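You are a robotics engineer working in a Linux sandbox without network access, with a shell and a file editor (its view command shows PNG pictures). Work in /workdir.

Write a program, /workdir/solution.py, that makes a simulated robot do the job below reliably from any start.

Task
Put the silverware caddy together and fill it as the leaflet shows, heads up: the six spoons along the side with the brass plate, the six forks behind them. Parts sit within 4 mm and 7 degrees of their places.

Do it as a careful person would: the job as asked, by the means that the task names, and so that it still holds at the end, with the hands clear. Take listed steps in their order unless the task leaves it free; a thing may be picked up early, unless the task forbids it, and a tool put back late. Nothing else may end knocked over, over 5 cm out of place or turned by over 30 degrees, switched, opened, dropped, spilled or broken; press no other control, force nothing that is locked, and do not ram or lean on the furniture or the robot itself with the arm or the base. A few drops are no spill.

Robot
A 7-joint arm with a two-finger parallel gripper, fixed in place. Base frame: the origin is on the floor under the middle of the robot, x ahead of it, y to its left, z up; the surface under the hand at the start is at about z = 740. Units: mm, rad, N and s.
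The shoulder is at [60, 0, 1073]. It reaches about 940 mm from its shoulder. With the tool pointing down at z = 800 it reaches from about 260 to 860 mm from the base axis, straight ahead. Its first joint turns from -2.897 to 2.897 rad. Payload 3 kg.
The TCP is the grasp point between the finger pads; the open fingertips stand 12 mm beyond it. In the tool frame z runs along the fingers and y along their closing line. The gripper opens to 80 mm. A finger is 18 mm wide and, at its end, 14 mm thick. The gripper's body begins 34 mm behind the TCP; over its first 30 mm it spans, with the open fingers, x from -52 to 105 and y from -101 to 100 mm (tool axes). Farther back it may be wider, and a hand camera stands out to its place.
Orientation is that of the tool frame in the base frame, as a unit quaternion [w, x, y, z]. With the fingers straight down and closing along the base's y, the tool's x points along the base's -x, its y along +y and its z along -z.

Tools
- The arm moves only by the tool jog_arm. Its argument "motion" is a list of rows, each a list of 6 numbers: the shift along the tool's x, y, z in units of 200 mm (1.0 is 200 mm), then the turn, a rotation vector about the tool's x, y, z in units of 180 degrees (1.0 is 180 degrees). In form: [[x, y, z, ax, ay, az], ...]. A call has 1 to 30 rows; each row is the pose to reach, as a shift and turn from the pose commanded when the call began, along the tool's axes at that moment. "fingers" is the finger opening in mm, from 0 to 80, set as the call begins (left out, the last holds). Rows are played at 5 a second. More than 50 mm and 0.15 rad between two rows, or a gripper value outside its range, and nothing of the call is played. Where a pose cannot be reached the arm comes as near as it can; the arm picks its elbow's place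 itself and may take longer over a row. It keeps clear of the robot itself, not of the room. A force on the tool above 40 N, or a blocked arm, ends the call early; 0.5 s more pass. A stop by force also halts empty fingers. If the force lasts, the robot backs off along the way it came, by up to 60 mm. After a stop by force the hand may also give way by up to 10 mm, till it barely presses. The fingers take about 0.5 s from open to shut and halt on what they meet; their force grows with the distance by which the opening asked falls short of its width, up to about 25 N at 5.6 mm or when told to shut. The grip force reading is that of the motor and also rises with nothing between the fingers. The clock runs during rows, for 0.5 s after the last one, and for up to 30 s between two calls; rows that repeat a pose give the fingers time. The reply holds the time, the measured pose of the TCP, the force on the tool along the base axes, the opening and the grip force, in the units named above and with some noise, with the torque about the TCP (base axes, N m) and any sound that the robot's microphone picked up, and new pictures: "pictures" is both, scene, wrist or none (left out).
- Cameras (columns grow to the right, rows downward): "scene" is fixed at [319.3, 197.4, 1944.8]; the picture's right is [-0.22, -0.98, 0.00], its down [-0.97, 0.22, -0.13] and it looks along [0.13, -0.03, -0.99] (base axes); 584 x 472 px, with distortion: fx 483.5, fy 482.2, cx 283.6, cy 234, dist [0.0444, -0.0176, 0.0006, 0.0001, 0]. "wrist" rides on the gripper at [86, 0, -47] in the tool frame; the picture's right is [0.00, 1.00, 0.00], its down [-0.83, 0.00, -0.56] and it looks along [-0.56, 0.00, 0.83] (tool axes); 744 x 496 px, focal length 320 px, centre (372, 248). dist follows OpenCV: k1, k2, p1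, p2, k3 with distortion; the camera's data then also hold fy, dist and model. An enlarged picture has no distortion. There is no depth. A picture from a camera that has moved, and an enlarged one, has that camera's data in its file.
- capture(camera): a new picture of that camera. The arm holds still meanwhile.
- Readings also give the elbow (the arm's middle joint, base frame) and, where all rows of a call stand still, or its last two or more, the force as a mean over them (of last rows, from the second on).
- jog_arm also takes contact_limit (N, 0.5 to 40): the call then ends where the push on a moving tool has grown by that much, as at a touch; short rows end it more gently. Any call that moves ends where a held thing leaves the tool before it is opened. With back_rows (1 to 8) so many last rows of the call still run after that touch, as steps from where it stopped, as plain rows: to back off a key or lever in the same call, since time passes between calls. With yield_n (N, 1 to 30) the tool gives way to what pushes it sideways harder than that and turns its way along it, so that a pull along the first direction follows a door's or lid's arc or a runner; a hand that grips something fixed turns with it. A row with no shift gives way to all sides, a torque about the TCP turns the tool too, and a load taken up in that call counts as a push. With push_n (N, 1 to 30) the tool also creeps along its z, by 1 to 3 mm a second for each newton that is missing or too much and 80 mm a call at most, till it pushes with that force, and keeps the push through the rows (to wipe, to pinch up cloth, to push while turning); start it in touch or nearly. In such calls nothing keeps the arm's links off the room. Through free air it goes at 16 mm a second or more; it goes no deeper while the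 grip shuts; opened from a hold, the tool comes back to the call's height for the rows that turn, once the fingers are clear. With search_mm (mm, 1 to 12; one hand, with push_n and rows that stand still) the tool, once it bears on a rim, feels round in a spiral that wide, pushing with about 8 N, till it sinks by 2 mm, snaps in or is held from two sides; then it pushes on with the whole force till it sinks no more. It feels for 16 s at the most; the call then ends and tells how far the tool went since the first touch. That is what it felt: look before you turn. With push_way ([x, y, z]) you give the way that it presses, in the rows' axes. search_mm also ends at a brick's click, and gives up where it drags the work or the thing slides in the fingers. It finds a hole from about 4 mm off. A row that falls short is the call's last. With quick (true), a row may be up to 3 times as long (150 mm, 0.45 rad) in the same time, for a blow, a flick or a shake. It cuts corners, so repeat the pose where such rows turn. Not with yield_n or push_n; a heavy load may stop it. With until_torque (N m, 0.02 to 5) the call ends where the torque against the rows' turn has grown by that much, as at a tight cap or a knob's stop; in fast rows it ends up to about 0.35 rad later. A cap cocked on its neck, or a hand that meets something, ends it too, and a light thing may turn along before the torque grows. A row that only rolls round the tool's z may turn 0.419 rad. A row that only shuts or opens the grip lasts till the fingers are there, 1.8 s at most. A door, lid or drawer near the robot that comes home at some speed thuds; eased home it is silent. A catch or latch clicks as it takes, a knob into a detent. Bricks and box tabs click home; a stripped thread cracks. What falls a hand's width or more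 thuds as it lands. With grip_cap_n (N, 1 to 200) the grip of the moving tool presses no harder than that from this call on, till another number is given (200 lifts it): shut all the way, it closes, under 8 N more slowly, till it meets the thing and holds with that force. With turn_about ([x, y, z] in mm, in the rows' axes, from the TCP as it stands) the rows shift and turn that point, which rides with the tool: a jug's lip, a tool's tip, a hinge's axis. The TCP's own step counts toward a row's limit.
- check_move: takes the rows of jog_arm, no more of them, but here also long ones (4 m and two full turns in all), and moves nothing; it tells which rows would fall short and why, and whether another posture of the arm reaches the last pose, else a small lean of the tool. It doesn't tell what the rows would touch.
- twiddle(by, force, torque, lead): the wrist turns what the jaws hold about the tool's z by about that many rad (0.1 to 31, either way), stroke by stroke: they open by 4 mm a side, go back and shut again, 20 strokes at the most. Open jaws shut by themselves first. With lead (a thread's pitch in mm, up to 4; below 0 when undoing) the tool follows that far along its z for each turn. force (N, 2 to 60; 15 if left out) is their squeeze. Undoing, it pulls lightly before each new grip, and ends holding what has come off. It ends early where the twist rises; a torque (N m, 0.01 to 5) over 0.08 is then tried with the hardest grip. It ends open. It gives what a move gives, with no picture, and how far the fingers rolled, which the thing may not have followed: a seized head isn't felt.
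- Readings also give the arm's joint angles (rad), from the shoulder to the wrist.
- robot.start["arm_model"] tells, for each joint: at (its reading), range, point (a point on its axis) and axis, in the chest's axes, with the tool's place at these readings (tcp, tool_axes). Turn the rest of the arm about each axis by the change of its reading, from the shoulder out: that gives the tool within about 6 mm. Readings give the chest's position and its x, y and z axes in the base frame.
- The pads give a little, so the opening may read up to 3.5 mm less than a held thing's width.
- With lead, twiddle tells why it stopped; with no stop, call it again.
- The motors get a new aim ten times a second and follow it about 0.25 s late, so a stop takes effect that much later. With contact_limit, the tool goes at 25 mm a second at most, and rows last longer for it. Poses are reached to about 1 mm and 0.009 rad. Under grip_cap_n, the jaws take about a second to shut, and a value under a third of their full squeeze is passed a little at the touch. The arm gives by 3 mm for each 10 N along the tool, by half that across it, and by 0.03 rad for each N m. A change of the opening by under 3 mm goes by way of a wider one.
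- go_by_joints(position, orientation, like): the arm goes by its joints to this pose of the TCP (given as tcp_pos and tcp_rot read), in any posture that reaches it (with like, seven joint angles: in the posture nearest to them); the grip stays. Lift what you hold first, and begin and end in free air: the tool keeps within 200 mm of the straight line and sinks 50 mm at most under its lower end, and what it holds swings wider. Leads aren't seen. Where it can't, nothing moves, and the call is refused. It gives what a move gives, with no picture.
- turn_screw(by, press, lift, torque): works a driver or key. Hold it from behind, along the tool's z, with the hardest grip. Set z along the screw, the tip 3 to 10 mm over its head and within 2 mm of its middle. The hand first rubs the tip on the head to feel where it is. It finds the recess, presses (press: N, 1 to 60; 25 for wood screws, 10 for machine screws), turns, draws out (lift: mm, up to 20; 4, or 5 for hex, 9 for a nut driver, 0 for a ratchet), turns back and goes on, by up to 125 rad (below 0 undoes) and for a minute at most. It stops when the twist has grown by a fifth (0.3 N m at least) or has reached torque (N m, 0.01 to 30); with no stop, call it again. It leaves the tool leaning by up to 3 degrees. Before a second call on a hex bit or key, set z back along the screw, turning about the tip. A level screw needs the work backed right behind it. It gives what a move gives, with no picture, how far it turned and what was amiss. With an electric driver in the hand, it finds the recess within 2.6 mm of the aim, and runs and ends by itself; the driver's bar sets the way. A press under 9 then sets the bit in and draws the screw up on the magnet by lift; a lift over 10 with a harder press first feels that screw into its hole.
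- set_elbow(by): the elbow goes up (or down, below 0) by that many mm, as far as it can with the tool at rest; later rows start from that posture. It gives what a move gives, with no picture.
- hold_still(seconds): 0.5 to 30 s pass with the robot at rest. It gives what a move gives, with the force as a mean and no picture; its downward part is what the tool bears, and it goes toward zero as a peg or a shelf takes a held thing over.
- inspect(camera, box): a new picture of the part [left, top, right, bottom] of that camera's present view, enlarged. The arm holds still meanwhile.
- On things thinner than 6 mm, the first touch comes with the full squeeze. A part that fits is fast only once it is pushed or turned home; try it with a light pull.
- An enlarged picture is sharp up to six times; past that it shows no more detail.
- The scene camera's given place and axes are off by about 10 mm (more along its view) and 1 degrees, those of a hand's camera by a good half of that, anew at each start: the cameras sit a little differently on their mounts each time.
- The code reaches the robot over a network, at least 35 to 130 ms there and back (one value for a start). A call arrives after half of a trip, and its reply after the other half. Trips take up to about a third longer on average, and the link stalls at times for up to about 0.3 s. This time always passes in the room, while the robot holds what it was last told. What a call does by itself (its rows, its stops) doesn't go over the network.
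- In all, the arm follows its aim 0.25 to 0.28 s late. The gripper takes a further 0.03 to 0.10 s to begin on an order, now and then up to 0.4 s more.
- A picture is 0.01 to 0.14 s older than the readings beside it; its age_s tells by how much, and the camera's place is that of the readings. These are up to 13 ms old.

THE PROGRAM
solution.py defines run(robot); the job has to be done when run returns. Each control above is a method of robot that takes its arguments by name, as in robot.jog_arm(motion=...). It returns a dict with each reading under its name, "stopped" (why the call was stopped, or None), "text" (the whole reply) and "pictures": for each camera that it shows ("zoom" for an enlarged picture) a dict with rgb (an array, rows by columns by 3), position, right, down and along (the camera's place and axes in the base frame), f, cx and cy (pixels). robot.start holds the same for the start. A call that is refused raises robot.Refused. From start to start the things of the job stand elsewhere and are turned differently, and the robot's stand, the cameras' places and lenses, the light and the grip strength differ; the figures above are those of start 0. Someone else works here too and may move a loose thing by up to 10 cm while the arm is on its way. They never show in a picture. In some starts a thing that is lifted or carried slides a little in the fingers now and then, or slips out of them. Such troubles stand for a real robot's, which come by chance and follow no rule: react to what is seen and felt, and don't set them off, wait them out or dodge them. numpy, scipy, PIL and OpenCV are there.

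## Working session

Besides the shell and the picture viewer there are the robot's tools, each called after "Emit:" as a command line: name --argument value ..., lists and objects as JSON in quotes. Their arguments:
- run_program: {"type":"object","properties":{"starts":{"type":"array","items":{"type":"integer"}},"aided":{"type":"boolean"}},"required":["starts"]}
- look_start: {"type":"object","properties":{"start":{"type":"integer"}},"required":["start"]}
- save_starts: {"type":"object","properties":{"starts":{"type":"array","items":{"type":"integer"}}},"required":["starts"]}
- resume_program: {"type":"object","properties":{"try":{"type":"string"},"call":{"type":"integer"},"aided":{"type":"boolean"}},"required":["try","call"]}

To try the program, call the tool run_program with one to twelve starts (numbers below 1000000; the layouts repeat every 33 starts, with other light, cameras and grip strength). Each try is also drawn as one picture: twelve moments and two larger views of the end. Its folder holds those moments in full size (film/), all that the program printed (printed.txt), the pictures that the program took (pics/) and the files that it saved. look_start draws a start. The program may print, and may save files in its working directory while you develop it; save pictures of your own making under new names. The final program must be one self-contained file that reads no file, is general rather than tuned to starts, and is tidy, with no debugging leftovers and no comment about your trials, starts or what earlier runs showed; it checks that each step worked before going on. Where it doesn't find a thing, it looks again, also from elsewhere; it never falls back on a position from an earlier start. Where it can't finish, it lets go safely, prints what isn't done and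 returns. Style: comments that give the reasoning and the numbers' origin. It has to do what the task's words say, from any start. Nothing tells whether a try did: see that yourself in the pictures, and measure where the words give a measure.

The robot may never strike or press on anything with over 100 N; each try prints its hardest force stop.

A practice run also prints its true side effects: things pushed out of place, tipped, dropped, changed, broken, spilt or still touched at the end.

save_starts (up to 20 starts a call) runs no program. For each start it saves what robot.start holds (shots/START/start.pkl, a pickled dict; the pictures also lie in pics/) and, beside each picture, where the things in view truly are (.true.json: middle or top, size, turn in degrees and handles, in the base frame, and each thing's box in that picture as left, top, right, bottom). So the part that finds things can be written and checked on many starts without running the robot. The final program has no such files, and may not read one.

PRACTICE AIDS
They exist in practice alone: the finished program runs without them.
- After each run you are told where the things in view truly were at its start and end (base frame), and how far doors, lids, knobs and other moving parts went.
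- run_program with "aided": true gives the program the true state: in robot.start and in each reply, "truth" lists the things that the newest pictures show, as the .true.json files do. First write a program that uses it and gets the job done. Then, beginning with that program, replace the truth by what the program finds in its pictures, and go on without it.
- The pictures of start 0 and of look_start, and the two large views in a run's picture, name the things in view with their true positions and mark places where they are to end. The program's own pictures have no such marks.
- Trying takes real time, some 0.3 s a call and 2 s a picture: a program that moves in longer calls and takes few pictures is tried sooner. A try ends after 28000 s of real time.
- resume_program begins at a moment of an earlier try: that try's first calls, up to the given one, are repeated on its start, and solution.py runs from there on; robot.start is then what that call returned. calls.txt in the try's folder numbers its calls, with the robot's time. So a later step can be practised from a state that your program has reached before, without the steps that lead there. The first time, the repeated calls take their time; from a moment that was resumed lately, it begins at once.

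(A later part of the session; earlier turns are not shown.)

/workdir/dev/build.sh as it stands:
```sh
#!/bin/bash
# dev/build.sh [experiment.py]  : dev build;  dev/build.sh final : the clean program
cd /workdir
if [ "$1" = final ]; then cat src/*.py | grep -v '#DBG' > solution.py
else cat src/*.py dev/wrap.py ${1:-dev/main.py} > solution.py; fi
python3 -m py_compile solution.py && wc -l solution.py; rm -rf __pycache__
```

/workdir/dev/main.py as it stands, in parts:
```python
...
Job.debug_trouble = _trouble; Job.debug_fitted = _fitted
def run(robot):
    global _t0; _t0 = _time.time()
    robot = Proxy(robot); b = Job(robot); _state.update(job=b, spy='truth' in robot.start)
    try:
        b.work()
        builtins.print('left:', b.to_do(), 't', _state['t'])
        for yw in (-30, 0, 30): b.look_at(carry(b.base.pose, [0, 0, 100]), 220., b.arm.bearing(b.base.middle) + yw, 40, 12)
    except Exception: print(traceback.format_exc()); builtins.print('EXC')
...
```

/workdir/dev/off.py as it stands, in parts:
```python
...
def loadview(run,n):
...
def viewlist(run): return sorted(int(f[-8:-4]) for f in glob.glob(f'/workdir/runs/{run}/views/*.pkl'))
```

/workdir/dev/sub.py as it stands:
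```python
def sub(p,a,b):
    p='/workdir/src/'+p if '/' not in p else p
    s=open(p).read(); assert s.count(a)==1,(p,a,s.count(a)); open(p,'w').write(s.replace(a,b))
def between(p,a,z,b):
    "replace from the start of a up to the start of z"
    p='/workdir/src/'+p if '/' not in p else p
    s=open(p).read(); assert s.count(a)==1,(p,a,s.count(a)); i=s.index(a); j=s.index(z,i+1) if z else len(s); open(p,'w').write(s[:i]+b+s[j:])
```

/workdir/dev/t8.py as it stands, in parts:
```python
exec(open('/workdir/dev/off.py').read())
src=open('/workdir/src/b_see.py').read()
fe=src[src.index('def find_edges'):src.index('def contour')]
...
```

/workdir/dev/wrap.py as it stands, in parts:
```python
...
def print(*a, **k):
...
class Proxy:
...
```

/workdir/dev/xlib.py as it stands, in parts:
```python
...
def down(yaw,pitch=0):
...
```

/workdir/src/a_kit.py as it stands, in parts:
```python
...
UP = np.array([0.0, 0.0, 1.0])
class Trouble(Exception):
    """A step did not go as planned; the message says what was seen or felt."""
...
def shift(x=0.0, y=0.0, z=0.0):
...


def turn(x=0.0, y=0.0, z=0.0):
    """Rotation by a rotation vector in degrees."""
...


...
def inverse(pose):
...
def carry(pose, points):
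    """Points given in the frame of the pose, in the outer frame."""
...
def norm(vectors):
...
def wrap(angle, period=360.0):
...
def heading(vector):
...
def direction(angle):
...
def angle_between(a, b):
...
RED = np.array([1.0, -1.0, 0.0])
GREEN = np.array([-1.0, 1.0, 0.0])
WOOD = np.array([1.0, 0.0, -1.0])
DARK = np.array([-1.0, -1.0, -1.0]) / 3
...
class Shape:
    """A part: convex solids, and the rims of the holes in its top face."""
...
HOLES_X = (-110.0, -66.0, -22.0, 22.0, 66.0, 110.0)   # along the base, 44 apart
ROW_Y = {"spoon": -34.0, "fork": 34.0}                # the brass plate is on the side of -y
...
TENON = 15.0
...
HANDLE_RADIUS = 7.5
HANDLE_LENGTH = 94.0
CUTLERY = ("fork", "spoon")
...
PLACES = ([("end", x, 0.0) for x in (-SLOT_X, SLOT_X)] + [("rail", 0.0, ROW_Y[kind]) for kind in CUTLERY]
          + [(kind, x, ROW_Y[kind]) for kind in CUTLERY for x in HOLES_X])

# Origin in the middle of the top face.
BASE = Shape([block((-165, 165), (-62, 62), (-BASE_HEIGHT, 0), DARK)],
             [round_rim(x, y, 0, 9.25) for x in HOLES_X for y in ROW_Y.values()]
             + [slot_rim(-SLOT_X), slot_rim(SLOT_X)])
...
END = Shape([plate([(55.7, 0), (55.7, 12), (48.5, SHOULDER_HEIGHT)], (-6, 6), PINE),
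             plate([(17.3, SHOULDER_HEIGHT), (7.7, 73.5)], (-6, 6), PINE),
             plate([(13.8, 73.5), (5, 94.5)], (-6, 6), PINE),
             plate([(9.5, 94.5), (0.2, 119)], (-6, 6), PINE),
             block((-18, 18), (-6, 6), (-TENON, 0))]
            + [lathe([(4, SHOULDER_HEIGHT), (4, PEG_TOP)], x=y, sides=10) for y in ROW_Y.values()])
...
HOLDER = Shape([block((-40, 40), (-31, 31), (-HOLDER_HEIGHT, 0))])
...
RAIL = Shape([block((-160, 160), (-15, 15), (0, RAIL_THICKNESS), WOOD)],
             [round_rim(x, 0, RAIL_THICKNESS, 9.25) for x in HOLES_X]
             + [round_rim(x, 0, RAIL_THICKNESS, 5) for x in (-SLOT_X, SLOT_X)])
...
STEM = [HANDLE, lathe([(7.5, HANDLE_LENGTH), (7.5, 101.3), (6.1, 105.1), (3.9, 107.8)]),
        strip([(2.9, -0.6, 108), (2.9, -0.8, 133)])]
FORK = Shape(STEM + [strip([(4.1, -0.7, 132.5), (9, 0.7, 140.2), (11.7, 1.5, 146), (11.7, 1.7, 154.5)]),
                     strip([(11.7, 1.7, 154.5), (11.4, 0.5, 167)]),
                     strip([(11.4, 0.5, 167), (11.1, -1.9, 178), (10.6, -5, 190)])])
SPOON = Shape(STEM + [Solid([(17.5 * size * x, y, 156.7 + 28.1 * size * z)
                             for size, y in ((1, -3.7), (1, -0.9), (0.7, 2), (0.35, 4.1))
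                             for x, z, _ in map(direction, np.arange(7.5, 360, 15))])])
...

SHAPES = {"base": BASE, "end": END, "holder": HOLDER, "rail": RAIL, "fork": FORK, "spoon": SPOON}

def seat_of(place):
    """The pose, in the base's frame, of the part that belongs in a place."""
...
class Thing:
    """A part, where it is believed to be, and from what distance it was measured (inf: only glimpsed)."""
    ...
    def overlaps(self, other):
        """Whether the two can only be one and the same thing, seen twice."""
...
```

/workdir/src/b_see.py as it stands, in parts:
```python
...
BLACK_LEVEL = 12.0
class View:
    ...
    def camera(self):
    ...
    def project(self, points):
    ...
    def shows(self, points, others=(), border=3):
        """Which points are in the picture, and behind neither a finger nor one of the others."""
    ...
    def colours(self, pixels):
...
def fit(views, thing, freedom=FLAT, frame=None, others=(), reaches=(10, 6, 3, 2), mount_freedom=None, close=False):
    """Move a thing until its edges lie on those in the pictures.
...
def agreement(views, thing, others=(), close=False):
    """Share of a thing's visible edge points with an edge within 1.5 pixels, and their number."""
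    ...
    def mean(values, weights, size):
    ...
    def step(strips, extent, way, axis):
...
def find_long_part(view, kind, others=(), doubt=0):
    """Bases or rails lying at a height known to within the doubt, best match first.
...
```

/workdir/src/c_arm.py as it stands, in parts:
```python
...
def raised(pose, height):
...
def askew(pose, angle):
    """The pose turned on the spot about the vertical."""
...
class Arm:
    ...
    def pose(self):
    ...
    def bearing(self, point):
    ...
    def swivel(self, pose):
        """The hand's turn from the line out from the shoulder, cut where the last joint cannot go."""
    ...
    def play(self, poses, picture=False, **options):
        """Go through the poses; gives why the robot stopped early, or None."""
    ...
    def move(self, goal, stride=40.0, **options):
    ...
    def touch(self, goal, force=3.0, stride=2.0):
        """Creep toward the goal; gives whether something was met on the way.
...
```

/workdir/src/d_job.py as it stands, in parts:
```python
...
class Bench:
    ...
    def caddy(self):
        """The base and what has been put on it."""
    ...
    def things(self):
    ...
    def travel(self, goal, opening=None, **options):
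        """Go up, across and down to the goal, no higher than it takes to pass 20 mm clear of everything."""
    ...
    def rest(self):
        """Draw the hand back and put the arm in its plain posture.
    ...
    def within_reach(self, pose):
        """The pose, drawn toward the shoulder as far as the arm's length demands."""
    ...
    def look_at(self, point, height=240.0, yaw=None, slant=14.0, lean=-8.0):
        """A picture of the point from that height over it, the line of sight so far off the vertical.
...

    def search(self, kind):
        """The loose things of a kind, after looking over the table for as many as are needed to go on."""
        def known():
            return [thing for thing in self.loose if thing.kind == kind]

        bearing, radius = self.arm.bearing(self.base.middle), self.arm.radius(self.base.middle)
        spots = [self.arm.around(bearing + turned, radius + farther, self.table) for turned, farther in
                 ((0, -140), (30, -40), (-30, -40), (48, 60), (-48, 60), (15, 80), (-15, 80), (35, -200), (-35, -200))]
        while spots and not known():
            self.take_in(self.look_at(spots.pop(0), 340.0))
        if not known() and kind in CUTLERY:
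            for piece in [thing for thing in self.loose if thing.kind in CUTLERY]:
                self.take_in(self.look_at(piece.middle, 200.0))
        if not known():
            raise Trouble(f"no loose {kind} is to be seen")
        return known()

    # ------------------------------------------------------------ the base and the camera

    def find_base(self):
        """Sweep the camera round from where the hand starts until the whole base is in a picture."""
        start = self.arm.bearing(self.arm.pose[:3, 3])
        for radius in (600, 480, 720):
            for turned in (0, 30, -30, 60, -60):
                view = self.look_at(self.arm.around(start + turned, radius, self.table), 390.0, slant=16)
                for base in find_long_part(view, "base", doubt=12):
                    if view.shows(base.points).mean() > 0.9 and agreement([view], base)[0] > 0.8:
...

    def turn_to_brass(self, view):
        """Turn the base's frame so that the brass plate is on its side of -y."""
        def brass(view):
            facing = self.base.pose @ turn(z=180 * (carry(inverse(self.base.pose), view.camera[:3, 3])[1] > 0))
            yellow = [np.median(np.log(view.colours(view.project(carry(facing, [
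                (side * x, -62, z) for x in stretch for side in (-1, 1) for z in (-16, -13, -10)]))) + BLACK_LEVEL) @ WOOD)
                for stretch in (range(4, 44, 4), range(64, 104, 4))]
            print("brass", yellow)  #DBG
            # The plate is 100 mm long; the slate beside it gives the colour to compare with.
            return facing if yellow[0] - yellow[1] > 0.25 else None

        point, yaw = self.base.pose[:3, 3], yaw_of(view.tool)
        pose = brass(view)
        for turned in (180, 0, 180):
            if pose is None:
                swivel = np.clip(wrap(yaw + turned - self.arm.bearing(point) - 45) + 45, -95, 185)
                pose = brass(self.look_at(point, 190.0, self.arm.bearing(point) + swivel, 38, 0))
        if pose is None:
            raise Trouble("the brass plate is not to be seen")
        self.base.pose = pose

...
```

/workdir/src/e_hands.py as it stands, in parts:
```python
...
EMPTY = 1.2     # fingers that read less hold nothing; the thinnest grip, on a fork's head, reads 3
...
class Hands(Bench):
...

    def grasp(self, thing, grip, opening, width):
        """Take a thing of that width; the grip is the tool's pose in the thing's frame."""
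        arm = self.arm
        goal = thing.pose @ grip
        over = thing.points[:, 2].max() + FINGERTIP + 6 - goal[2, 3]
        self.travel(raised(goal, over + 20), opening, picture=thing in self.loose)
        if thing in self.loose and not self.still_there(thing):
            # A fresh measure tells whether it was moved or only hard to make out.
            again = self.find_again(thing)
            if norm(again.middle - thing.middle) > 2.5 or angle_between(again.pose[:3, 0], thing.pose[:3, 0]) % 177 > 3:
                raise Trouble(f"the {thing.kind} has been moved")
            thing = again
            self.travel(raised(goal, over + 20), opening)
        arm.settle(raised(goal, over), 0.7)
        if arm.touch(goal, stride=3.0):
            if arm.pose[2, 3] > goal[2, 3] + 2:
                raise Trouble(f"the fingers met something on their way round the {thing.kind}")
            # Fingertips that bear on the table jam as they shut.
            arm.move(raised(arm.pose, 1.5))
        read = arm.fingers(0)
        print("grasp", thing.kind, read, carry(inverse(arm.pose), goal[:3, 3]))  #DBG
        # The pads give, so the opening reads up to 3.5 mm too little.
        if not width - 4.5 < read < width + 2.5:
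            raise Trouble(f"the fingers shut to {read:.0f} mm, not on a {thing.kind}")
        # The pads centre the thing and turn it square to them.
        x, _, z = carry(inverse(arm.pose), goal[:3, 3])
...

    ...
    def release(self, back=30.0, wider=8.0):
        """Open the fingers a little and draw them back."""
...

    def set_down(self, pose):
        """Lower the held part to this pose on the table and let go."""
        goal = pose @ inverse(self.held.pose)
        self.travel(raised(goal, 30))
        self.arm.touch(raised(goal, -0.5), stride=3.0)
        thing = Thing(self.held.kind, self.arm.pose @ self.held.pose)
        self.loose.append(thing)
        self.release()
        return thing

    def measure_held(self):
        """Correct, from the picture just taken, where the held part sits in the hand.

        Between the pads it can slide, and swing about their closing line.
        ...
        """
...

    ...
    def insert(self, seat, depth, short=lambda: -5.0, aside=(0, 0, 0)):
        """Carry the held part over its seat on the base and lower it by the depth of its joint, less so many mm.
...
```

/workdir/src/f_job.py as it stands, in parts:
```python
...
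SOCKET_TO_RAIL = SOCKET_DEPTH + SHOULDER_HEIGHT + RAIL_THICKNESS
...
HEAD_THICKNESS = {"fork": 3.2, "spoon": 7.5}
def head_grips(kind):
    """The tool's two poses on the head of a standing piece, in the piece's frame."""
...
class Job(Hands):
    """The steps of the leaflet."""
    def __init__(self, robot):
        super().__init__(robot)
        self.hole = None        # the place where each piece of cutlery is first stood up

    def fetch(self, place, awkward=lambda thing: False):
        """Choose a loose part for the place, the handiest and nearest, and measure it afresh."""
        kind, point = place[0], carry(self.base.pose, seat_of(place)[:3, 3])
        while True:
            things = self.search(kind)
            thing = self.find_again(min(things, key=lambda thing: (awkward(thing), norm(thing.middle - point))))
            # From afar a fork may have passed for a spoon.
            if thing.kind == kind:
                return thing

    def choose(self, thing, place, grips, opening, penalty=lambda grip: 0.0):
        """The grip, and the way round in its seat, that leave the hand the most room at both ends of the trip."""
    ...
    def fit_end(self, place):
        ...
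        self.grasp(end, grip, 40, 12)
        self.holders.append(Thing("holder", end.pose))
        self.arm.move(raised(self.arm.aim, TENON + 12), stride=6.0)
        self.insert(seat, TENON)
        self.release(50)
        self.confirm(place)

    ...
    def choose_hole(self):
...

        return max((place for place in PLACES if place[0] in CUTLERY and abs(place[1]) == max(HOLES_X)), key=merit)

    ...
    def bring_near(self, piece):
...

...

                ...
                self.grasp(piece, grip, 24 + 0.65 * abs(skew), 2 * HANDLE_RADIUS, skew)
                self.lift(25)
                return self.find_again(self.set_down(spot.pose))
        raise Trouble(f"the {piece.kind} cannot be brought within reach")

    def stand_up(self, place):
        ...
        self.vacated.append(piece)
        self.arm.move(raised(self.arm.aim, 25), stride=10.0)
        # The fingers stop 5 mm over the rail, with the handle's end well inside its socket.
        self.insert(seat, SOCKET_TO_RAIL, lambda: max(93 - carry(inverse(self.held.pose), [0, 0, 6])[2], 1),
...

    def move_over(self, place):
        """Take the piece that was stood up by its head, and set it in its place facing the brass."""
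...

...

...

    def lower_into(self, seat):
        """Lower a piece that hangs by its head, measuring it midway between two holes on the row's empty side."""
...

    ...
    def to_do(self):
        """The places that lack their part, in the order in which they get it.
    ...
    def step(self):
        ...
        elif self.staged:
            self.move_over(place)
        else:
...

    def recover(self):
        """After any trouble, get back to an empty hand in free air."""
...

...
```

```bash
cd /workdir; python3 - <<'E'
exec(open('/workdir/dev/sub.py').read())
sub('a_kit.py','''GREEN = np.array([-1.0, 1.0, 0.0])
''','''CRIMSON = np.array([1.0, -1.5, 0.5])    # red paint, but not orange wood
GREEN = np.array([-1.0, 1.0, 0.0])
''')
sub('a_kit.py','''SHAPES = {"base": BASE, "end": END, "holder": HOLDER, "rail": RAIL, "fork": FORK, "spoon": SPOON}''',
'''SHAPES = {"base": BASE, "end": END, "holder": HOLDER, "rail": RAIL, "fork": FORK, "spoon": SPOON,
          "handle": Shape(STEM[:2])}''')
sub('a_kit.py','''          + [(kind, x, ROW_Y[kind]) for kind in CUTLERY for x in HOLES_X])
''','''          + [(kind, x, ROW_Y[kind]) for kind in CUTLERY for x in HOLES_X])
HOLES = PLACES[4:]
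''')
open('src/b_see.py','a').write('''

def shows_handle(view, seat, others):
    """Whether a handle sticks out of the rail over this seat; None if the picture cannot tell."""
    sight = carry(inverse(seat), view.camera[:3, 3]) - [0, 0, 86]
    points = carry(seat, [HANDLE_RADIUS * direction(heading(sight)) + z * UP for z in range(80, 92, 2)])
    others = [other for other in others if norm(other.pose[:3, 3] - seat[:3, 3]) > 5]
    # From nearly straight above, the ferrule covers the paint.
    if angle_between(sight, UP) < 25 or not view.shows(points, others).all():
        return None
    # The paint gives 0.45 to 1, wood and slate at most 0.15.
    return bool(np.median(np.log(view.colours(view.project(points)) + BLACK_LEVEL) @ CRIMSON) > 0.3)


def identify(views, piece, others):
    """The true kind of a piece that stands in the caddy, and how far it is turned from the pose given."""
    # It may lean by 3 degrees about the point midway between socket and rail.
    pivot, handle = piece.pose @ shift(z=45), Thing("handle", piece.pose)
    fit(views, handle, (1.5, 1.5, 0, 2, 2, 0), pivot, others, (6, 4, 3, 2), close=True)

    def likelihood(option):
        guess = Thing(option[0], handle.pose @ turn(z=option[1]))
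        share, _ = fit(views, guess, (0.3, 0.3, 0, 0.7, 0.7, 5), pivot, others, (4, 3, 2), close=True)
        scores[option] = round(float(share), 2)  #DBG
        # A wrong head matches some 0.15 worse; a near tie goes to what was expected.
        return share + 0.06 * (option == (piece.kind, 0))

    scores = {}  #DBG
    best = max(itertools.product(CUTLERY, range(-180, 180, 20)), key=likelihood)
    print("identify", piece.kind, best, scores[piece.kind, 0], sorted([(s, o) for o, s in scores.items() if o[0] != best[0] or abs(wrap(o[1] - best[1])) > 30])[-1], scores[best])  #DBG
    return best
''')
sub('d_job.py','''    def search(self, kind):
        """The loose things of a kind, after looking over the table for as many as are needed to go on."""''','''    def search(self, kind):
        """The loose things of a kind; if none is known, the table round the base is looked over until one is."""''')
sub('d_job.py','''    # ------------------------------------------------------------ the base and the camera
''','''    def take_stock(self, holes):
        """See which of these holes have a piece in them, from one side after another until all are known."""
        unseen = list(holes)
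        for turned in (0, 35, -35, 70, -70):
            if not unseen:
                break
            point = np.mean([carry(self.base.pose @ seat_of(hole), [0, 0, HANDLE_LENGTH]) for hole in unseen], 0)
            view = self.look_at(point, 210.0, self.arm.bearing(point) + turned, 36, 10)
            for hole in list(unseen):
                filled = shows_handle(view, self.base.pose @ seat_of(hole), self.caddy())
                print("stock", hole, turned, filled)  #DBG
                if filled is not None:
                    unseen.remove(hole)
                if filled is False and hole in self.fitted:
                    self.fitted.remove(hole)
                if filled and hole not in self.fitted:
                    self.staged = hole[0], seat_of(hole)

    # ------------------------------------------------------------ the base and the camera
''')
sub('d_job.py','''    def turn_to_brass(self, view):''','''    def check_base(self):
        """Follow the base if it has been moved."""
        def measure(pose):
            base = Thing("base", pose)
            parts = [Thing(part.kind, pose @ inverse(self.base.pose) @ part.pose) for part in self.caddy()[1:]]
            return fit([view], base, others=parts, reaches=(6, 4, 3, 2))[0], base

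        view = self.look_at(self.base.middle, 320.0, None, 18, -4)
        share, base = measure(self.base.pose)
        print("base", share, base.middle - self.base.middle)  #DBG
        if share < 0.6:
            for found in find_long_part(view, "base"):
                # Of its two ways round, the nearer one keeps the brass on its side.
                share, base = measure(found.pose @ turn(z=180 * (found.pose[:3, 0] @ self.base.pose[:3, 0] < 0)))
        # One picture is good to about 1 mm, the five of the calibration to less.
        if share >= 0.6 and norm(base.points - self.base.points).max() > 2:
            self.base = base

    def turn_to_brass(self, view):''')

sub('e_hands.py','''    def grasp(self, thing, grip, opening, width):
        """Take a thing of that width; the grip is the tool's pose in the thing's frame."""
        arm = self.arm
        goal = thing.pose @ grip
''','''    def grasp(self, thing, grip, opening, width, skew=0.0):
        """Take a thing of that width; the grip is the tool's pose in the thing's frame once the fingers are shut."""
        arm = self.arm
        goal = askew(thing.pose @ grip, skew)
''')
sub('f_job.py','''                self.lift(25)
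''','''                self.arm.move(raised(self.arm.aim, 25), stride=10.0)
''')
sub('f_job.py','''        self.holders.append(Thing("holder", end.pose))
        self.arm.move(raised(self.arm.aim, TENON + 12), stride=6.0)
        self.insert(seat, TENON)
''','''        if not any(holder.overlaps(Thing("holder", end.pose)) for holder in self.holders):
            self.holders.append(Thing("holder", end.pose))
        self.arm.move(raised(self.arm.aim, TENON + 12), stride=6.0, picture=True)
        self.measure_held()
        # Held by its tip alone, it would swing at every touch.
        if carry(self.held.pose, [0, 0, 90])[2] > 10:
            self.let_down(end.pose)
            raise Trouble("the end slid down between the fingers")
        self.insert(seat, TENON)
''')
between('e_hands.py','''    def set_down(self, pose):''','''    def measure_held''','''    def set_down(self, pose):
        """Carry the held part to this pose on the table and leave it there."""
        self.travel(raised(pose @ inverse(self.held.pose), 30))
        return self.let_down(pose)

    def let_down(self, pose):
        """Lower the held part to this pose and let go."""
        self.arm.touch(raised(pose @ inverse(self.held.pose), -0.5), stride=3.0)
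        self.loose.append(Thing(self.held.kind, pose))
        self.release()
        return self.loose[-1]

''')
between('f_job.py','''    def move_over(self, place):''','''    def lower_into''','''    def examine_staged(self):
        """See the kind and the turn of the piece that was stood up; one that has fallen may have lain face down."""
        piece = self.caddy()[-1]
        point = carry(piece.pose, [0, 0, 130])
        views = [self.look_at(point, 150.0, self.arm.bearing(point) + turned, 38, 12) for turned in (-40, 40)]
        if {shows_handle(view, piece.pose, self.caddy()) for view in views} - {None} == {False}:
            self.staged = None
            raise Trouble(f"the {piece.kind} does not stand in its hole")
        kind, angle = identify(views, piece, self.caddy()[:-1])
        self.staged = kind, self.staged[1] @ turn(z=angle)
        return self.caddy()[-1]

    def move_over(self):
        """Take the piece that was stood up by its head, and set it in its place facing the brass."""
        arm, piece = self.arm, self.examine_staged()
        place = next((place for place in self.to_do() if place[0] == piece.kind), None)
        if place is None:
            raise Trouble(f"there is no place left for a {piece.kind}")
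        seat = seat_of(place)

        def merit(grip):
            poses = [piece.pose @ grip, self.base.pose @ seat @ grip]
            return min(min(arm.swivel(pose) - arm.SWIVEL[0], arm.SWIVEL[1] - arm.swivel(pose)) for pose in poses)

        grip = max(head_grips(piece.kind), key=merit)
        self.grasp(piece, grip, 34, HEAD_THICKNESS[piece.kind] + 2)
        print("pinch", merit(grip), arm.reading["contact_force"], arm.reading["torque"], np.degrees(arm.reading["joint angles"]).round())  #DBG
        self.staged = None
        arm.move(raised(arm.aim, SOCKET_TO_RAIL + 22), stride=8.0)
        self.lower_into(seat)
        self.fitted.append(place)
        self.release(45, 14)
        self.take_stock([place])
        if place not in self.fitted:
            raise Trouble(f"the {piece.kind} is not to be seen in its place")

''')
sub('f_job.py','''            self.move_over(place)''','''            self.move_over()''')
sub('f_job.py','''(place for place in PLACES if place[0] in CUTLERY and abs(place[1]) == max(HOLES_X))''','''(hole for hole in HOLES if abs(hole[1]) == max(HOLES_X))''')
between('f_job.py','''    def recover(self):''',None,'''    def empty_hand(self):
        """Put whatever is still held back where it was taken from, and draw the hand back."""
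        arm = self.arm
        arm.play([arm.aim] * 2)
        if not self.held or arm.opening < EMPTY:
            self.release(40)
        elif self.held.kind in CUTLERY and self.taken.pose[2, 2] > 0.9:
            seat = inverse(self.base.pose) @ self.taken.pose
            self.lower_into(seat)
            self.staged = self.held.kind, seat
            self.release(45, 14)
        else:
            arm.move(self.within_reach(raised(arm.aim, 25)), stride=8.0)
            self.set_down(self.taken.pose)

    def recover(self):
        """After any trouble, get back to an empty hand and a true idea of the caddy."""
        self.empty_hand()
        self.rest()
        if self.base:
            self.check_base()
        # A piece that slips may fall into a hole.
        if self.hole and not self.staged:
            self.take_stock([hole for hole in HOLES if hole not in self.fitted])

    def work(self):
        """Take step after step; a step that fails is tried afresh, till eight in a row have failed."""
        failures, troubled = 0, False
        while self.to_do() and failures < 8:
            done = len(self.fitted)
            try:
                if troubled:
                    self.recover()
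                troubled = False
                self.step()
            except self.mishaps as trouble:
                print(f"Trouble: {trouble}.")
                self.debug_trouble()  #DBG
                failures, troubled = failures + 1, True
            if len(self.fitted) > done:
                failures = 0
                self.debug_fitted()  #DBG

    def leave(self):
        """Let go of anything still held, take a last look at the caddy and draw the hand back."""
        try:
            if self.held:
                self.empty_hand()
            if self.hole:
                self.take_stock(HOLES)
            self.rest()
        except self.mishaps as trouble:
            print(f"Trouble: {trouble}.")
            # A part that cannot be put back is lowered till it bears, so that it does not fall.
            if self.held:
                self.arm.play(between(self.arm.aim, raised(self.arm.aim, self.table - self.arm.aim[2, 3]), 4.0),
                              contact_limit=3.0)
            self.arm.play([self.arm.aim] * 3, fingers=float(min(self.arm.opening + 12, 80)))
            self.arm.play(between(self.arm.aim, self.within_reach(self.arm.aim @ shift(z=-80)), 15.0))


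def run(robot):
    job = Job(robot)
    job.work()
    job.leave()
    for kind, x, y in job.to_do():
        print(f"Not done: the {kind} at x = {x:.0f}, y = {y:.0f} on the base.")
    if not job.to_do():
        print("The caddy is built and filled.")
''')
sub('f_job.py','''        self.hole = None        # the place where each piece of cutlery is first stood up
''','''        self.hole = None        # the place where each piece of cutlery is first stood up
        self.mishaps = Trouble, robot.Refused
''')
s=open('dev/main.py').read()
s=s[:s.index('def run(robot)')]+'''_run = run; _Job = Job
def run(robot):
    global _t0, Job; _t0 = _time.time()
    robot = Proxy(robot); b = _Job(robot); _state.update(job=b, spy='truth' in robot.start); Job = lambda r: b
    try:
        _run(robot)
        builtins.print('left:', b.to_do(), 't', _state['t'])
    except Exception: print(traceback.format_exc()); builtins.print('EXC')
'''
open('dev/main.py','w').write(s)
E
dev/build.sh; cat > dev/t29.py <<'E'
exec(open('/workdir/dev/off.py').read())
for run in sys.argv[1:]:
    L=[l for l in open(f'/workdir/runs/{run}/out.txt') if 'hover odd' in l]
    for l in L[1::3]:
        n=int(l[1:].split()[0]); vs=[loadview(run,n),loadview(run,[m for m in viewlist(run) if m>n][0])]
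        v=vs[0]; piece=v.things[v.ncaddy-1]; t0=time.time(); identify(vs,piece,v.things[:v.ncaddy-1]); print('   %.0fs'%(time.time()-t0))
E
python3 dev/t29.py 024_start72 024_start77 024_start74 | paste - -
```

```text
1804 solution.py
identify fork ('fork', 0) 0.75 (0.56, ('spoon', -180)) 0.75	   6s
identify fork ('fork', 0) 0.69 (0.51, ('spoon', 0)) 0.69	   6s
identify spoon ('spoon', 0) 0.54 (0.49, ('spoon', -160)) 0.54	   7s
identify spoon ('spoon', 0) 0.67 (0.53, ('fork', -140)) 0.67	   9s
identify fork ('fork', 0) 0.64 (0.53, ('fork', -160)) 0.64	   6s
identify fork ('fork', 0) 0.61 (0.51, ('spoon', -20)) 0.61	   7s
identify spoon ('spoon', 0) 0.77 (0.56, ('fork', -20)) 0.77	   8s
identify spoon ('spoon', 0) 0.72 (0.55, ('spoon', -180)) 0.72	   9s
identify fork ('fork', 0) 0.7 (0.62, ('spoon', 0)) 0.7	   5s
identify fork ('fork', 0) 0.68 (0.55, ('spoon', -20)) 0.68	   6s
identify spoon ('spoon', 0) 0.82 (0.56, ('spoon', 160)) 0.82	   7s
identify spoon ('spoon', 0) 0.68 (0.46, ('fork', 0)) 0.68	   7s
```

```bash
cd /workdir; python3 - <<'E'
exec(open('/workdir/dev/sub.py').read())
sub('b_see.py','''        share, _ = fit(views, guess, (0.3, 0.3, 0, 0.7, 0.7, 5), pivot, others, (4, 3, 2), close=True)
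''','''        fit(views, guess, (0.3, 0.3, 0, 0.7, 0.7, 5), pivot, others, (4, 3, 2), close=True)
        share, _ = agreement(views, Thing(guess.kind + " head", guess.pose), others, close=True)
''')
sub('b_see.py','''some 0.15 worse; a near tie goes to what was expected.
        return share + 0.06 *''','''some 0.3 worse; a near tie goes to what was expected.
        return share + 0.1 *''')
sub('a_kit.py','''"handle": Shape(STEM[:2])}''','''"handle": Shape(STEM[:2]), "fork head": Shape(FORK.solids[2:]), "spoon head": Shape(SPOON.solids[2:])}''')
sub('f_job.py','''        while True:
            things = self.search(kind)''','''        for _ in HOLES_X:
            things = self.search(kind)''')
sub('f_job.py','''            if thing.kind == kind:
                return thing
''','''            if thing.kind == kind:
                return thing
        raise Trouble(f"what looked like a {kind} is none")
''')
E
python3 dev/t29.py 024_start72 024_start77 024_start74 | paste - -; dev/build.sh
```

```text
identify fork ('fork', 0) 0.74 (0.45, ('fork', -140)) 0.74	   6s
identify fork ('fork', 0) 0.66 (0.41, ('spoon', 0)) 0.66	   5s
identify spoon ('spoon', 0) 0.52 (0.49, ('fork', -180)) 0.52	   5s
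identify spoon ('spoon', 0) 0.74 (0.44, ('fork', -140)) 0.74	   7s
identify fork ('fork', 0) 0.59 (0.37, ('spoon', 120)) 0.59	   5s
identify fork ('fork', 0) 0.59 (0.4, ('spoon', 0)) 0.59	   5s
identify spoon ('spoon', 0) 0.72 (0.35, ('fork', -20)) 0.72	   5s
identify spoon ('spoon', 0) 0.68 (0.38, ('spoon', -180)) 0.68	   6s
identify fork ('fork', 0) 0.53 (0.43, ('spoon', 0)) 0.53	   5s
identify fork ('fork', 0) 0.62 (0.37, ('spoon', -20)) 0.62	   5s
identify spoon ('spoon', 0) 0.82 (0.4, ('spoon', 160)) 0.82	   6s
identify spoon ('spoon', 0) 0.7 (0.35, ('fork', 0)) 0.7	   7s
1806 solution.py
```

Emit:
run_program --starts '[74,67,68,71,73,75,76,110]' --aided true

```text
start 74: the program ran to its end; ended at 1554 s after 501 calls; force stops 0; side effects: none; picture: runs/025_start74/film.png
truly, at the start (base frame, mm): slate caddy base middle [538.0, 498.0, 753.0], turned -46.0 degrees; pine tree end middle [363.0, 421.0, 813.0], turned -40.0 degrees; pine tree end middle [514.0, 328.0, 813.0], turned -51.0 degrees; caddy rail middle [361.0, 611.0, 746.0], turned 48.0 degrees; caddy rail middle [664.0, 322.0, 746.0], turned 45.0 degrees; bistro fork middle [275.0, 607.0, 747.0], turned -50.0 degrees; bistro fork middle [251.0, 655.0, 747.0], turned -43.0 degrees; bistro fork middle [226.0, 689.0, 747.0], turned -45.0 degrees; bistro fork middle [187.0, 711.0, 747.0], turned -47.0 degrees; bistro fork middle [177.0, 770.0, 747.0], turned -46.0 degrees; bistro fork middle [91.0, 813.0, 747.0], turned -58.0 degrees; bistro spoon middle [651.0, 238.0, 747.0], turned -46.0 degrees; bistro spoon middle [690.0, 205.0, 747.0], turned -44.0 degrees; bistro spoon middle [733.0, 178.0, 747.0], turned -45.0 degrees; bistro spoon middle [759.0, 135.0,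 747.0], turned -47.0 degrees; bistro spoon middle [793.0, 109.0, 747.0], turned -43.0 degrees
truly, at the end (base frame, mm): slate caddy base middle [538.0, 498.0, 753.0], turned -46.0 degrees; pine tree end middle [437.0, 604.0, 818.0], turned -136.0 degrees; pine tree end middle [641.0, 392.0, 818.0], turned -135.0 degrees; caddy rail middle [562.0, 522.0, 824.0], turned 134.0 degrees; caddy rail middle [515.0, 474.0, 824.0], turned 134.0 degrees; bistro fork middle [639.0, 441.0, 850.0], turned -46.0 degrees; bistro fork middle [608.0, 475.0, 850.0], turned -46.0 degrees; bistro fork middle [577.0, 505.0, 850.0], turned -46.0 degrees; bistro fork middle [546.0, 537.0, 850.0], turned -46.0 degrees; bistro fork middle [518.0, 568.0, 850.0], turned -46.0 degrees; bistro fork middle [486.0, 601.0, 850.0], turned -46.0 degrees; bistro spoon middle [591.0, 395.0, 847.0], turned -46.0 degrees; bistro spoon middle [560.0, 428.0, 847.0], turned -46.0 degrees; bistro spoon middle [529.0, 459.0, 847.0], turned -46.0 degrees; bistro spoon middle [500.0, 489.0, 847.0], turned -46.0 degrees; bistro spoon middle [468.0, 521.0, 847.0], turned -46.0 degrees
left: [] t 1554.4

start 67: the program ran to its end; ended at 1731 s after 522 calls; force stops 0; side effects: none; picture: runs/025_start67/film.png
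truly, at the start (base frame, mm): slate caddy base middle [483.0, 418.0, 753.0], turned -45.0 degrees; pine tree end middle [307.0, 408.0, 813.0], turned -50.0 degrees; pine tree end middle [395.0, 299.0, 813.0], turned -28.0 degrees; caddy rail middle [295.0, 544.0, 746.0], turned 45.0 degrees; caddy rail middle [593.0, 251.0, 746.0], turned 45.0 degrees; bistro fork middle [227.0, 557.0, 747.0], turned -47.0 degrees; bistro fork middle [182.0, 582.0, 747.0], turned -45.0 degrees; bistro fork middle [155.0, 619.0, 747.0], turned -45.0 degrees; bistro fork middle [116.0, 640.0, 747.0], turned -46.0 degrees; bistro fork middle [85.0, 680.0, 747.0], turned -43.0 degrees; bistro fork middle [41.0, 758.0, 747.0], turned -41.0 degrees; bistro spoon middle [614.0, 201.0, 747.0], turned -45.0 degrees; bistro spoon middle [623.0, 138.0, 747.0], turned -43.0 degrees; bistro spoon middle [662.0, 108.0, 747.0], turned -45.0 degrees; bistro spoon middle [688.0, 64.0, 747.0], turned -46.0 degrees; bistro spoon middle [723.0, 39.0, 747.0], turned -43.0 degrees
truly, at the end (base frame, mm): slate caddy base middle [483.0, 418.0, 753.0], turned -45.0 degrees; pine tree end middle [380.0, 523.0, 818.0], turned -135.0 degrees; pine tree end middle [587.0, 314.0, 818.0], turned 46.0 degrees; caddy rail middle [459.0, 395.0, 824.0], turned 135.0 degrees; caddy rail middle [507.0, 442.0, 824.0], turned 135.0 degrees; bistro fork middle [429.0, 520.0, 850.0], turned -45.0 degrees; bistro fork middle [460.0, 490.0, 850.0], turned -45.0 degrees; bistro fork middle [492.0, 459.0, 850.0], turned -45.0 degrees; bistro fork middle [523.0, 426.0, 850.0], turned -45.0 degrees; bistro fork middle [555.0, 394.0, 850.0], turned -45.0 degrees; bistro fork middle [584.0, 364.0, 850.0], turned -45.0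 degrees; bistro spoon middle [536.0, 315.0, 847.0], turned -45.0 degrees; bistro spoon middle [382.0, 473.0, 847.0], turned -45.0 degrees; bistro spoon middle [412.0, 441.0, 847.0], turned -45.0 degrees; bistro spoon middle [444.0, 409.0, 847.0], turned -45.0 degrees; bistro spoon middle [475.0, 378.0, 847.0], turned -45.0 degrees
left: [] t 1730.8

start 68: the program ran to its end; ended at 1610 s after 543 calls; force stops 0; side effects: none; picture: runs/025_start68/film.png
truly, at the start (base frame, mm): slate caddy base middle [560.0, 534.0, 753.0], turned -46.0 degrees; pine tree end middle [429.0, 474.0, 813.0], turned -78.0 degrees; pine tree end middle [482.0, 344.0, 813.0], turned -73.0 degrees; caddy rail middle [353.0, 616.0, 746.0], turned 45.0 degrees; caddy rail middle [673.0, 344.0, 746.0], turned 48.0 degrees; bistro fork middle [295.0, 628.0, 747.0], turned -49.0 degrees; bistro fork middle [280.0, 681.0, 747.0], turned -44.0 degrees; bistro fork middle [226.0, 689.0, 747.0], turned -45.0 degrees; bistro fork middle [193.0, 719.0, 747.0], turned -47.0 degrees; bistro fork middle [156.0, 751.0, 747.0], turned -43.0 degrees; bistro fork middle [99.0, 808.0, 747.0], turned -40.0 degrees; bistro spoon middle [656.0, 234.0, 747.0], turned -46.0 degrees; bistro spoon middle [694.0, 209.0, 747.0], turned -43.0 degrees; bistro spoon middle [733.0, 178.0, 747.0], turned -45.0 degrees; bistro spoon middle [759.0, 135.0, 747.0], turned -47.0 degrees; bistro spoon middle [793.0, 109.0, 747.0], turned -43.0 degrees
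truly, at the end (base frame, mm): slate caddy base middle [560.0, 534.0, 753.0], turned -46.0 degrees; pine tree end middle [458.0, 640.0, 818.0], turned -136.0 degrees; pine tree end middle [662.0, 428.0, 818.0], turned -136.0 degrees; caddy rail middle [536.0, 511.0, 824.0], turned 134.0 degrees; caddy rail middle [585.0, 558.0, 824.0], turned 134.0 degrees; bistro fork middle [662.0, 480.0, 850.0], turned -46.0 degrees; bistro fork middle [631.0, 510.0, 850.0], turned -47.0 degrees; bistro fork middle [599.0, 542.0, 850.0], turned -46.0 degrees; bistro fork middle [570.0, 574.0, 850.0], turned -46.0 degrees; bistro fork middle [541.0, 605.0, 850.0], turned -46.0 degrees; bistro fork middle [510.0, 637.0, 850.0], turned -46.0 degrees; bistro spoon middle [613.0, 432.0, 847.0], turned -46.0 degrees; bistro spoon middle [583.0, 463.0, 847.0], turned -46.0 degrees; bistro spoon middle [551.0, 495.0, 847.0], turned -46.0 degrees; bistro spoon middle [521.0, 527.0, 847.0], turned -46.0 degrees; bistro spoon middle [491.0, 559.0, 847.0], turned -46.0 degrees
left: [] t 1609.7

start 71: the program ran to its end; ended at 1456 s after 488 calls; force stops 0; side effects: none; picture: runs/025_start71/film.png
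truly, at the start (base frame, mm): slate caddy base middle [553.0, 515.0, 753.0], turned -51.0 degrees; pine tree end middle [394.0, 492.0, 813.0], turned -46.0 degrees; pine tree end middle [491.0, 366.0, 813.0], turned -75.0 degrees; caddy rail middle [352.0, 620.0, 746.0], turned 45.0 degrees; caddy rail middle [667.0, 320.0, 746.0], turned 46.0 degrees; bistro fork middle [286.0, 630.0, 747.0], turned -45.0 degrees; bistro fork middle [251.0, 655.0, 747.0], turned -43.0 degrees; bistro fork middle [226.0, 689.0, 747.0], turned -45.0 degrees; bistro fork middle [173.0, 702.0, 747.0], turned -44.0 degrees; bistro fork middle [156.0, 751.0, 747.0], turned -43.0 degrees; bistro fork middle [103.0, 792.0, 747.0], turned -50.0 degrees; bistro spoon middle [659.0, 235.0, 747.0], turned -47.0 degrees; bistro spoon middle [694.0, 209.0, 747.0], turned -43.0 degrees; bistro spoon middle [733.0, 178.0, 747.0], turned -45.0 degrees; bistro spoon middle [759.0, 135.0, 747.0], turned -47.0 degrees; bistro spoon middle [793.0, 109.0, 747.0], turned -43.0 degrees
truly, at the end (base frame, mm): slate caddy base middle [553.0, 515.0, 753.0], turned -51.0 degrees; pine tree end middle [460.0, 629.0, 818.0], turned -141.0 degrees; pine tree end middle [647.0, 402.0, 818.0], turned -140.0 degrees; caddy rail middle [527.0, 494.0, 824.0], turned 129.0 degrees; caddy rail middle [580.0, 537.0, 824.0], turned 130.0 degrees; bistro fork middle [650.0, 452.0, 850.0], turned -51.0 degrees; bistro fork middle [622.0, 487.0, 850.0], turned -50.0 degrees; bistro fork middle [594.0, 520.0, 850.0], turned -50.0 degrees; bistro fork middle [565.0, 554.0, 850.0], turned -50.0 degrees; bistro fork middle [537.0, 587.0, 850.0], turned -50.0 degrees; bistro fork middle [510.0, 622.0, 850.0], turned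 -51.0 degrees; bistro spoon middle [597.0, 409.0, 847.0], turned -50.0 degrees; bistro spoon middle [569.0, 443.0, 847.0], turned -50.0 degrees; bistro spoon middle [542.0, 478.0, 847.0], turned -51.0 degrees; bistro spoon middle [514.0, 511.0, 847.0], turned -51.0 degrees; bistro spoon middle [485.0, 544.0, 847.0], turned -51.0 degrees
left: [] t 1455.6

start 73: the program ran to its end; ended at 1525 s after 491 calls; force stops 0; side effects: none; picture: runs/025_start73/film.png
truly, at the start (base frame, mm): slate caddy base middle [533.0, 499.0, 753.0], turned -43.0 degrees; pine tree end middle [363.0, 477.0, 813.0], turned -60.0 degrees; pine tree end middle [501.0, 316.0, 813.0], turned -58.0 degrees; caddy rail middle [358.0, 624.0, 746.0], turned 44.0 degrees; caddy rail middle [668.0, 333.0, 746.0], turned 44.0 degrees; bistro fork middle [282.0, 616.0, 747.0], turned -47.0 degrees; bistro fork middle [251.0, 655.0, 747.0], turned -43.0 degrees; bistro fork middle [226.0, 689.0, 747.0], turned -45.0 degrees; bistro fork middle [187.0, 711.0, 747.0], turned -47.0 degrees; bistro fork middle [156.0, 751.0, 747.0], turned -43.0 degrees; bistro fork middle [114.0, 822.0, 747.0], turned -29.0 degrees; bistro spoon middle [659.0, 235.0, 747.0], turned -47.0 degrees; bistro spoon middle [694.0, 209.0, 747.0], turned -43.0 degrees; bistro spoon middle [733.0, 178.0, 747.0], turned -45.0 degrees; bistro spoon middle [759.0, 135.0, 747.0], turned -47.0 degrees; bistro spoon middle [793.0, 109.0, 747.0], turned -43.0 degrees
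truly, at the end (base frame, mm): slate caddy base middle [533.0, 499.0, 753.0], turned -43.0 degrees; pine tree end middle [641.0, 400.0, 818.0], turned -133.0 degrees; pine tree end middle [425.0, 599.0, 818.0], turned -132.0 degrees; caddy rail middle [556.0, 524.0, 824.0], turned 137.0 degrees; caddy rail middle [510.0, 474.0, 824.0], turned 137.0 degrees; bistro fork middle [637.0, 451.0, 850.0], turned -43.0 degrees; bistro fork middle [604.0, 479.0, 850.0], turned -43.0 degrees; bistro fork middle [571.0, 508.0, 850.0], turned -43.0 degrees; bistro fork middle [539.0, 539.0, 850.0], turned -43.0 degrees; bistro fork middle [507.0, 569.0, 850.0], turned -43.0 degrees; bistro fork middle [474.0, 599.0, 850.0], turned -42.0 degrees; bistro spoon middle [591.0, 399.0, 847.0], turned -43.0 degrees; bistro spoon middle [557.0, 429.0, 847.0], turned -43.0 degrees; bistro spoon middle [526.0, 459.0, 847.0], turned -43.0 degrees; bistro spoon middle [494.0, 490.0, 847.0], turned -43.0 degrees; bistro spoon middle [461.0, 519.0, 847.0], turned -43.0 degrees
left: [] t 1524.9

start 75: the program ran to its end; ended at 1479 s after 485 calls; force stops 0; side effects: none; picture: runs/025_start75/film.png
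truly, at the start (base frame, mm): slate caddy base middle [441.0, 484.0, 753.0], turned -51.0 degrees; pine tree end middle [267.0, 453.0, 813.0], turned -69.0 degrees; pine tree end middle [391.0, 292.0, 813.0], turned -10.0 degrees; caddy rail middle [258.0, 586.0, 746.0], turned 45.0 degrees; caddy rail middle [556.0, 294.0, 746.0], turned 49.0 degrees; bistro fork middle [179.0, 579.0, 747.0], turned -43.0 degrees; bistro fork middle [147.0, 623.0, 747.0], turned -44.0 degrees; bistro fork middle [119.0, 654.0, 747.0], turned -45.0 degrees; bistro fork middle [66.0, 662.0, 747.0], turned -47.0 degrees; bistro fork middle [50.0, 715.0, 747.0], turned -43.0 degrees; bistro fork middle [64.0, 824.0, 747.0], turned -40.0 degrees; bistro spoon middle [553.0, 199.0, 747.0], turned -46.0 degrees; bistro spoon middle [587.0, 174.0, 747.0], turned -43.0 degrees; bistro spoon middle [627.0, 143.0, 747.0], turned -45.0 degrees; bistro spoon middle [653.0, 100.0, 747.0], turned -46.0 degrees; bistro spoon middle [687.0, 74.0, 747.0], turned -43.0 degrees
truly, at the end (base frame, mm): slate caddy base middle [441.0, 484.0, 753.0], turned -51.0 degrees; pine tree end middle [348.0, 597.0, 818.0], turned -140.0 degrees; pine tree end middle [534.0, 370.0, 818.0], turned 40.0 degrees; caddy rail middle [467.0, 506.0, 824.0], turned 129.0 degrees; caddy rail middle [415.0, 462.0, 824.0], turned 129.0 degrees; bistro fork middle [537.0, 420.0, 850.0], turned -50.0 degrees; bistro fork middle [507.0, 454.0, 850.0], turned -51.0 degrees; bistro fork middle [480.0, 489.0, 850.0], turned -51.0 degrees; bistro fork middle [452.0, 523.0, 850.0], turned -51.0 degrees; bistro fork middle [424.0, 556.0, 850.0], turned -50.0 degrees; bistro fork middle [397.0, 590.0, 850.0], turned -50.0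 degrees; bistro spoon middle [484.0, 377.0, 847.0], turned -51.0 degrees; bistro spoon middle [456.0, 410.0, 847.0], turned -51.0 degrees; bistro spoon middle [428.0, 444.0, 847.0], turned -51.0 degrees; bistro spoon middle [401.0, 479.0, 847.0], turned -51.0 degrees; bistro spoon middle [372.0, 512.0, 847.0], turned -51.0 degrees
left: [] t 1478.9

start 76: the program ran to its end; ended at 1513 s after 505 calls; force stops 0; side effects: none; picture: runs/025_start76/film.png
truly, at the start (base frame, mm): slate caddy base middle [465.0, 563.0, 753.0], turned -53.0 degrees; pine tree end middle [271.0, 523.0, 813.0], turned -54.0 degrees; pine tree end middle [325.0, 381.0, 813.0], turned -12.0 degrees; caddy rail middle [222.0, 622.0, 746.0], turned 46.0 degrees; caddy rail middle [519.0, 313.0, 746.0], turned 46.0 degrees; bistro fork middle [133.0, 614.0, 747.0], turned -47.0 degrees; bistro fork middle [110.0, 655.0, 747.0], turned -43.0 degrees; bistro fork middle [84.0, 689.0, 747.0], turned -45.0 degrees; bistro fork middle [46.0, 711.0, 747.0], turned -47.0 degrees; bistro fork middle [14.0, 751.0, 747.0], turned -43.0 degrees; bistro fork middle [2.0, 842.0, 747.0], turned -57.0 degrees; bistro spoon middle [518.0, 235.0, 747.0], turned -47.0 degrees; bistro spoon middle [552.0, 209.0, 747.0], turned -43.0 degrees; bistro spoon middle [591.0, 178.0, 747.0], turned -45.0 degrees; bistro spoon middle [618.0, 135.0, 747.0], turned -47.0 degrees; bistro spoon middle [652.0, 109.0, 747.0], turned -43.0 degrees
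truly, at the end (base frame, mm): slate caddy base middle [465.0, 563.0, 753.0], turned -53.0 degrees; pine tree end middle [376.0, 680.0, 818.0], turned -142.0 degrees; pine tree end middle [553.0, 446.0, 818.0], turned 37.0 degrees; caddy rail middle [492.0, 584.0, 824.0], turned 127.0 degrees; caddy rail middle [438.0, 542.0, 824.0], turned 127.0 degrees; bistro fork middle [560.0, 496.0, 850.0], turned -53.0 degrees; bistro fork middle [531.0, 533.0, 850.0], turned -53.0 degrees; bistro fork middle [505.0, 566.0, 850.0], turned -53.0 degrees; bistro fork middle [479.0, 602.0, 850.0], turned -53.0 degrees; bistro fork middle [453.0, 636.0, 850.0], turned -53.0 degrees; bistro fork middle [424.0, 671.0, 850.0], turned -53.0 degrees; bistro spoon middle [503.0, 455.0, 847.0], turned -53.0 degrees; bistro spoon middle [478.0, 489.0, 847.0], turned -53.0 degrees; bistro spoon middle [451.0, 525.0, 847.0], turned -53.0 degrees; bistro spoon middle [425.0, 560.0, 847.0], turned -53.0 degrees; bistro spoon middle [397.0, 593.0, 847.0], turned -53.0 degrees
left: [] t 1512.6

start 110: the program ran to its end; ended at 1656 s after 514 calls; force stops 0; side effects: none; picture: runs/025_start110/film.png
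truly, at the start (base frame, mm): slate caddy base middle [450.0, 409.0, 753.0], turned 150.0 degrees; pine tree end middle [252.0, 344.0, 813.0], turned -59.0 degrees; pine tree end middle [399.0, 244.0, 813.0], turned -38.0 degrees; caddy rail middle [310.0, 567.0, 746.0], turned 45.0 degrees; caddy rail middle [570.0, 224.0, 746.0], turned 43.0 degrees; bistro fork middle [186.0, 520.0, 747.0], turned -47.0 degrees; bistro fork middle [145.0, 549.0, 747.0], turned -43.0 degrees; bistro fork middle [119.0, 583.0, 747.0], turned -45.0 degrees; bistro fork middle [87.0, 611.0, 747.0], turned -44.0 degrees; bistro fork middle [37.0, 631.0, 747.0], turned -43.0 degrees; bistro fork middle [56.0, 752.0, 747.0], turned -42.0 degrees; bistro spoon middle [553.0, 129.0, 747.0], turned -46.0 degrees; bistro spoon middle [587.0, 103.0, 747.0], turned -43.0 degrees; bistro spoon middle [627.0, 72.0, 747.0], turned -45.0 degrees; bistro spoon middle [653.0, 29.0, 747.0], turned -46.0 degrees; bistro spoon middle [687.0, 3.0, 747.0], turned -43.0 degrees
truly, at the end (base frame, mm): slate caddy base middle [450.0, 409.0, 753.0], turned 150.0 degrees; pine tree end middle [322.0, 481.0, 818.0], turned -120.0 degrees; pine tree end middle [578.0, 336.0, 818.0], turned -120.0 degrees; caddy rail middle [466.0, 438.0, 824.0], turned 150.0 degrees; caddy rail middle [433.0, 380.0, 824.0], turned 151.0 degrees; bistro fork middle [338.0, 432.0, 850.0], turned 151.0 degrees; bistro fork middle [376.0, 411.0, 850.0], turned 150.0 degrees; bistro fork middle [413.0, 389.0, 850.0], turned 151.0 degrees; bistro fork middle [452.0, 368.0, 850.0], turned 151.0 degrees; bistro fork middle [490.0, 346.0, 850.0], turned 150.0 degrees; bistro fork middle [529.0, 325.0, 850.0], turned 150.0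 degrees; bistro spoon middle [372.0, 494.0, 847.0], turned 150.0 degrees; bistro spoon middle [408.0, 470.0, 847.0], turned 151.0 degrees; bistro spoon middle [446.0, 449.0, 847.0], turned 151.0 degrees; bistro spoon middle [485.0, 427.0, 847.0], turned 151.0 degrees; bistro spoon middle [525.0, 407.0, 847.0], turned 150.0 degrees
left: [] t 1655.7
```

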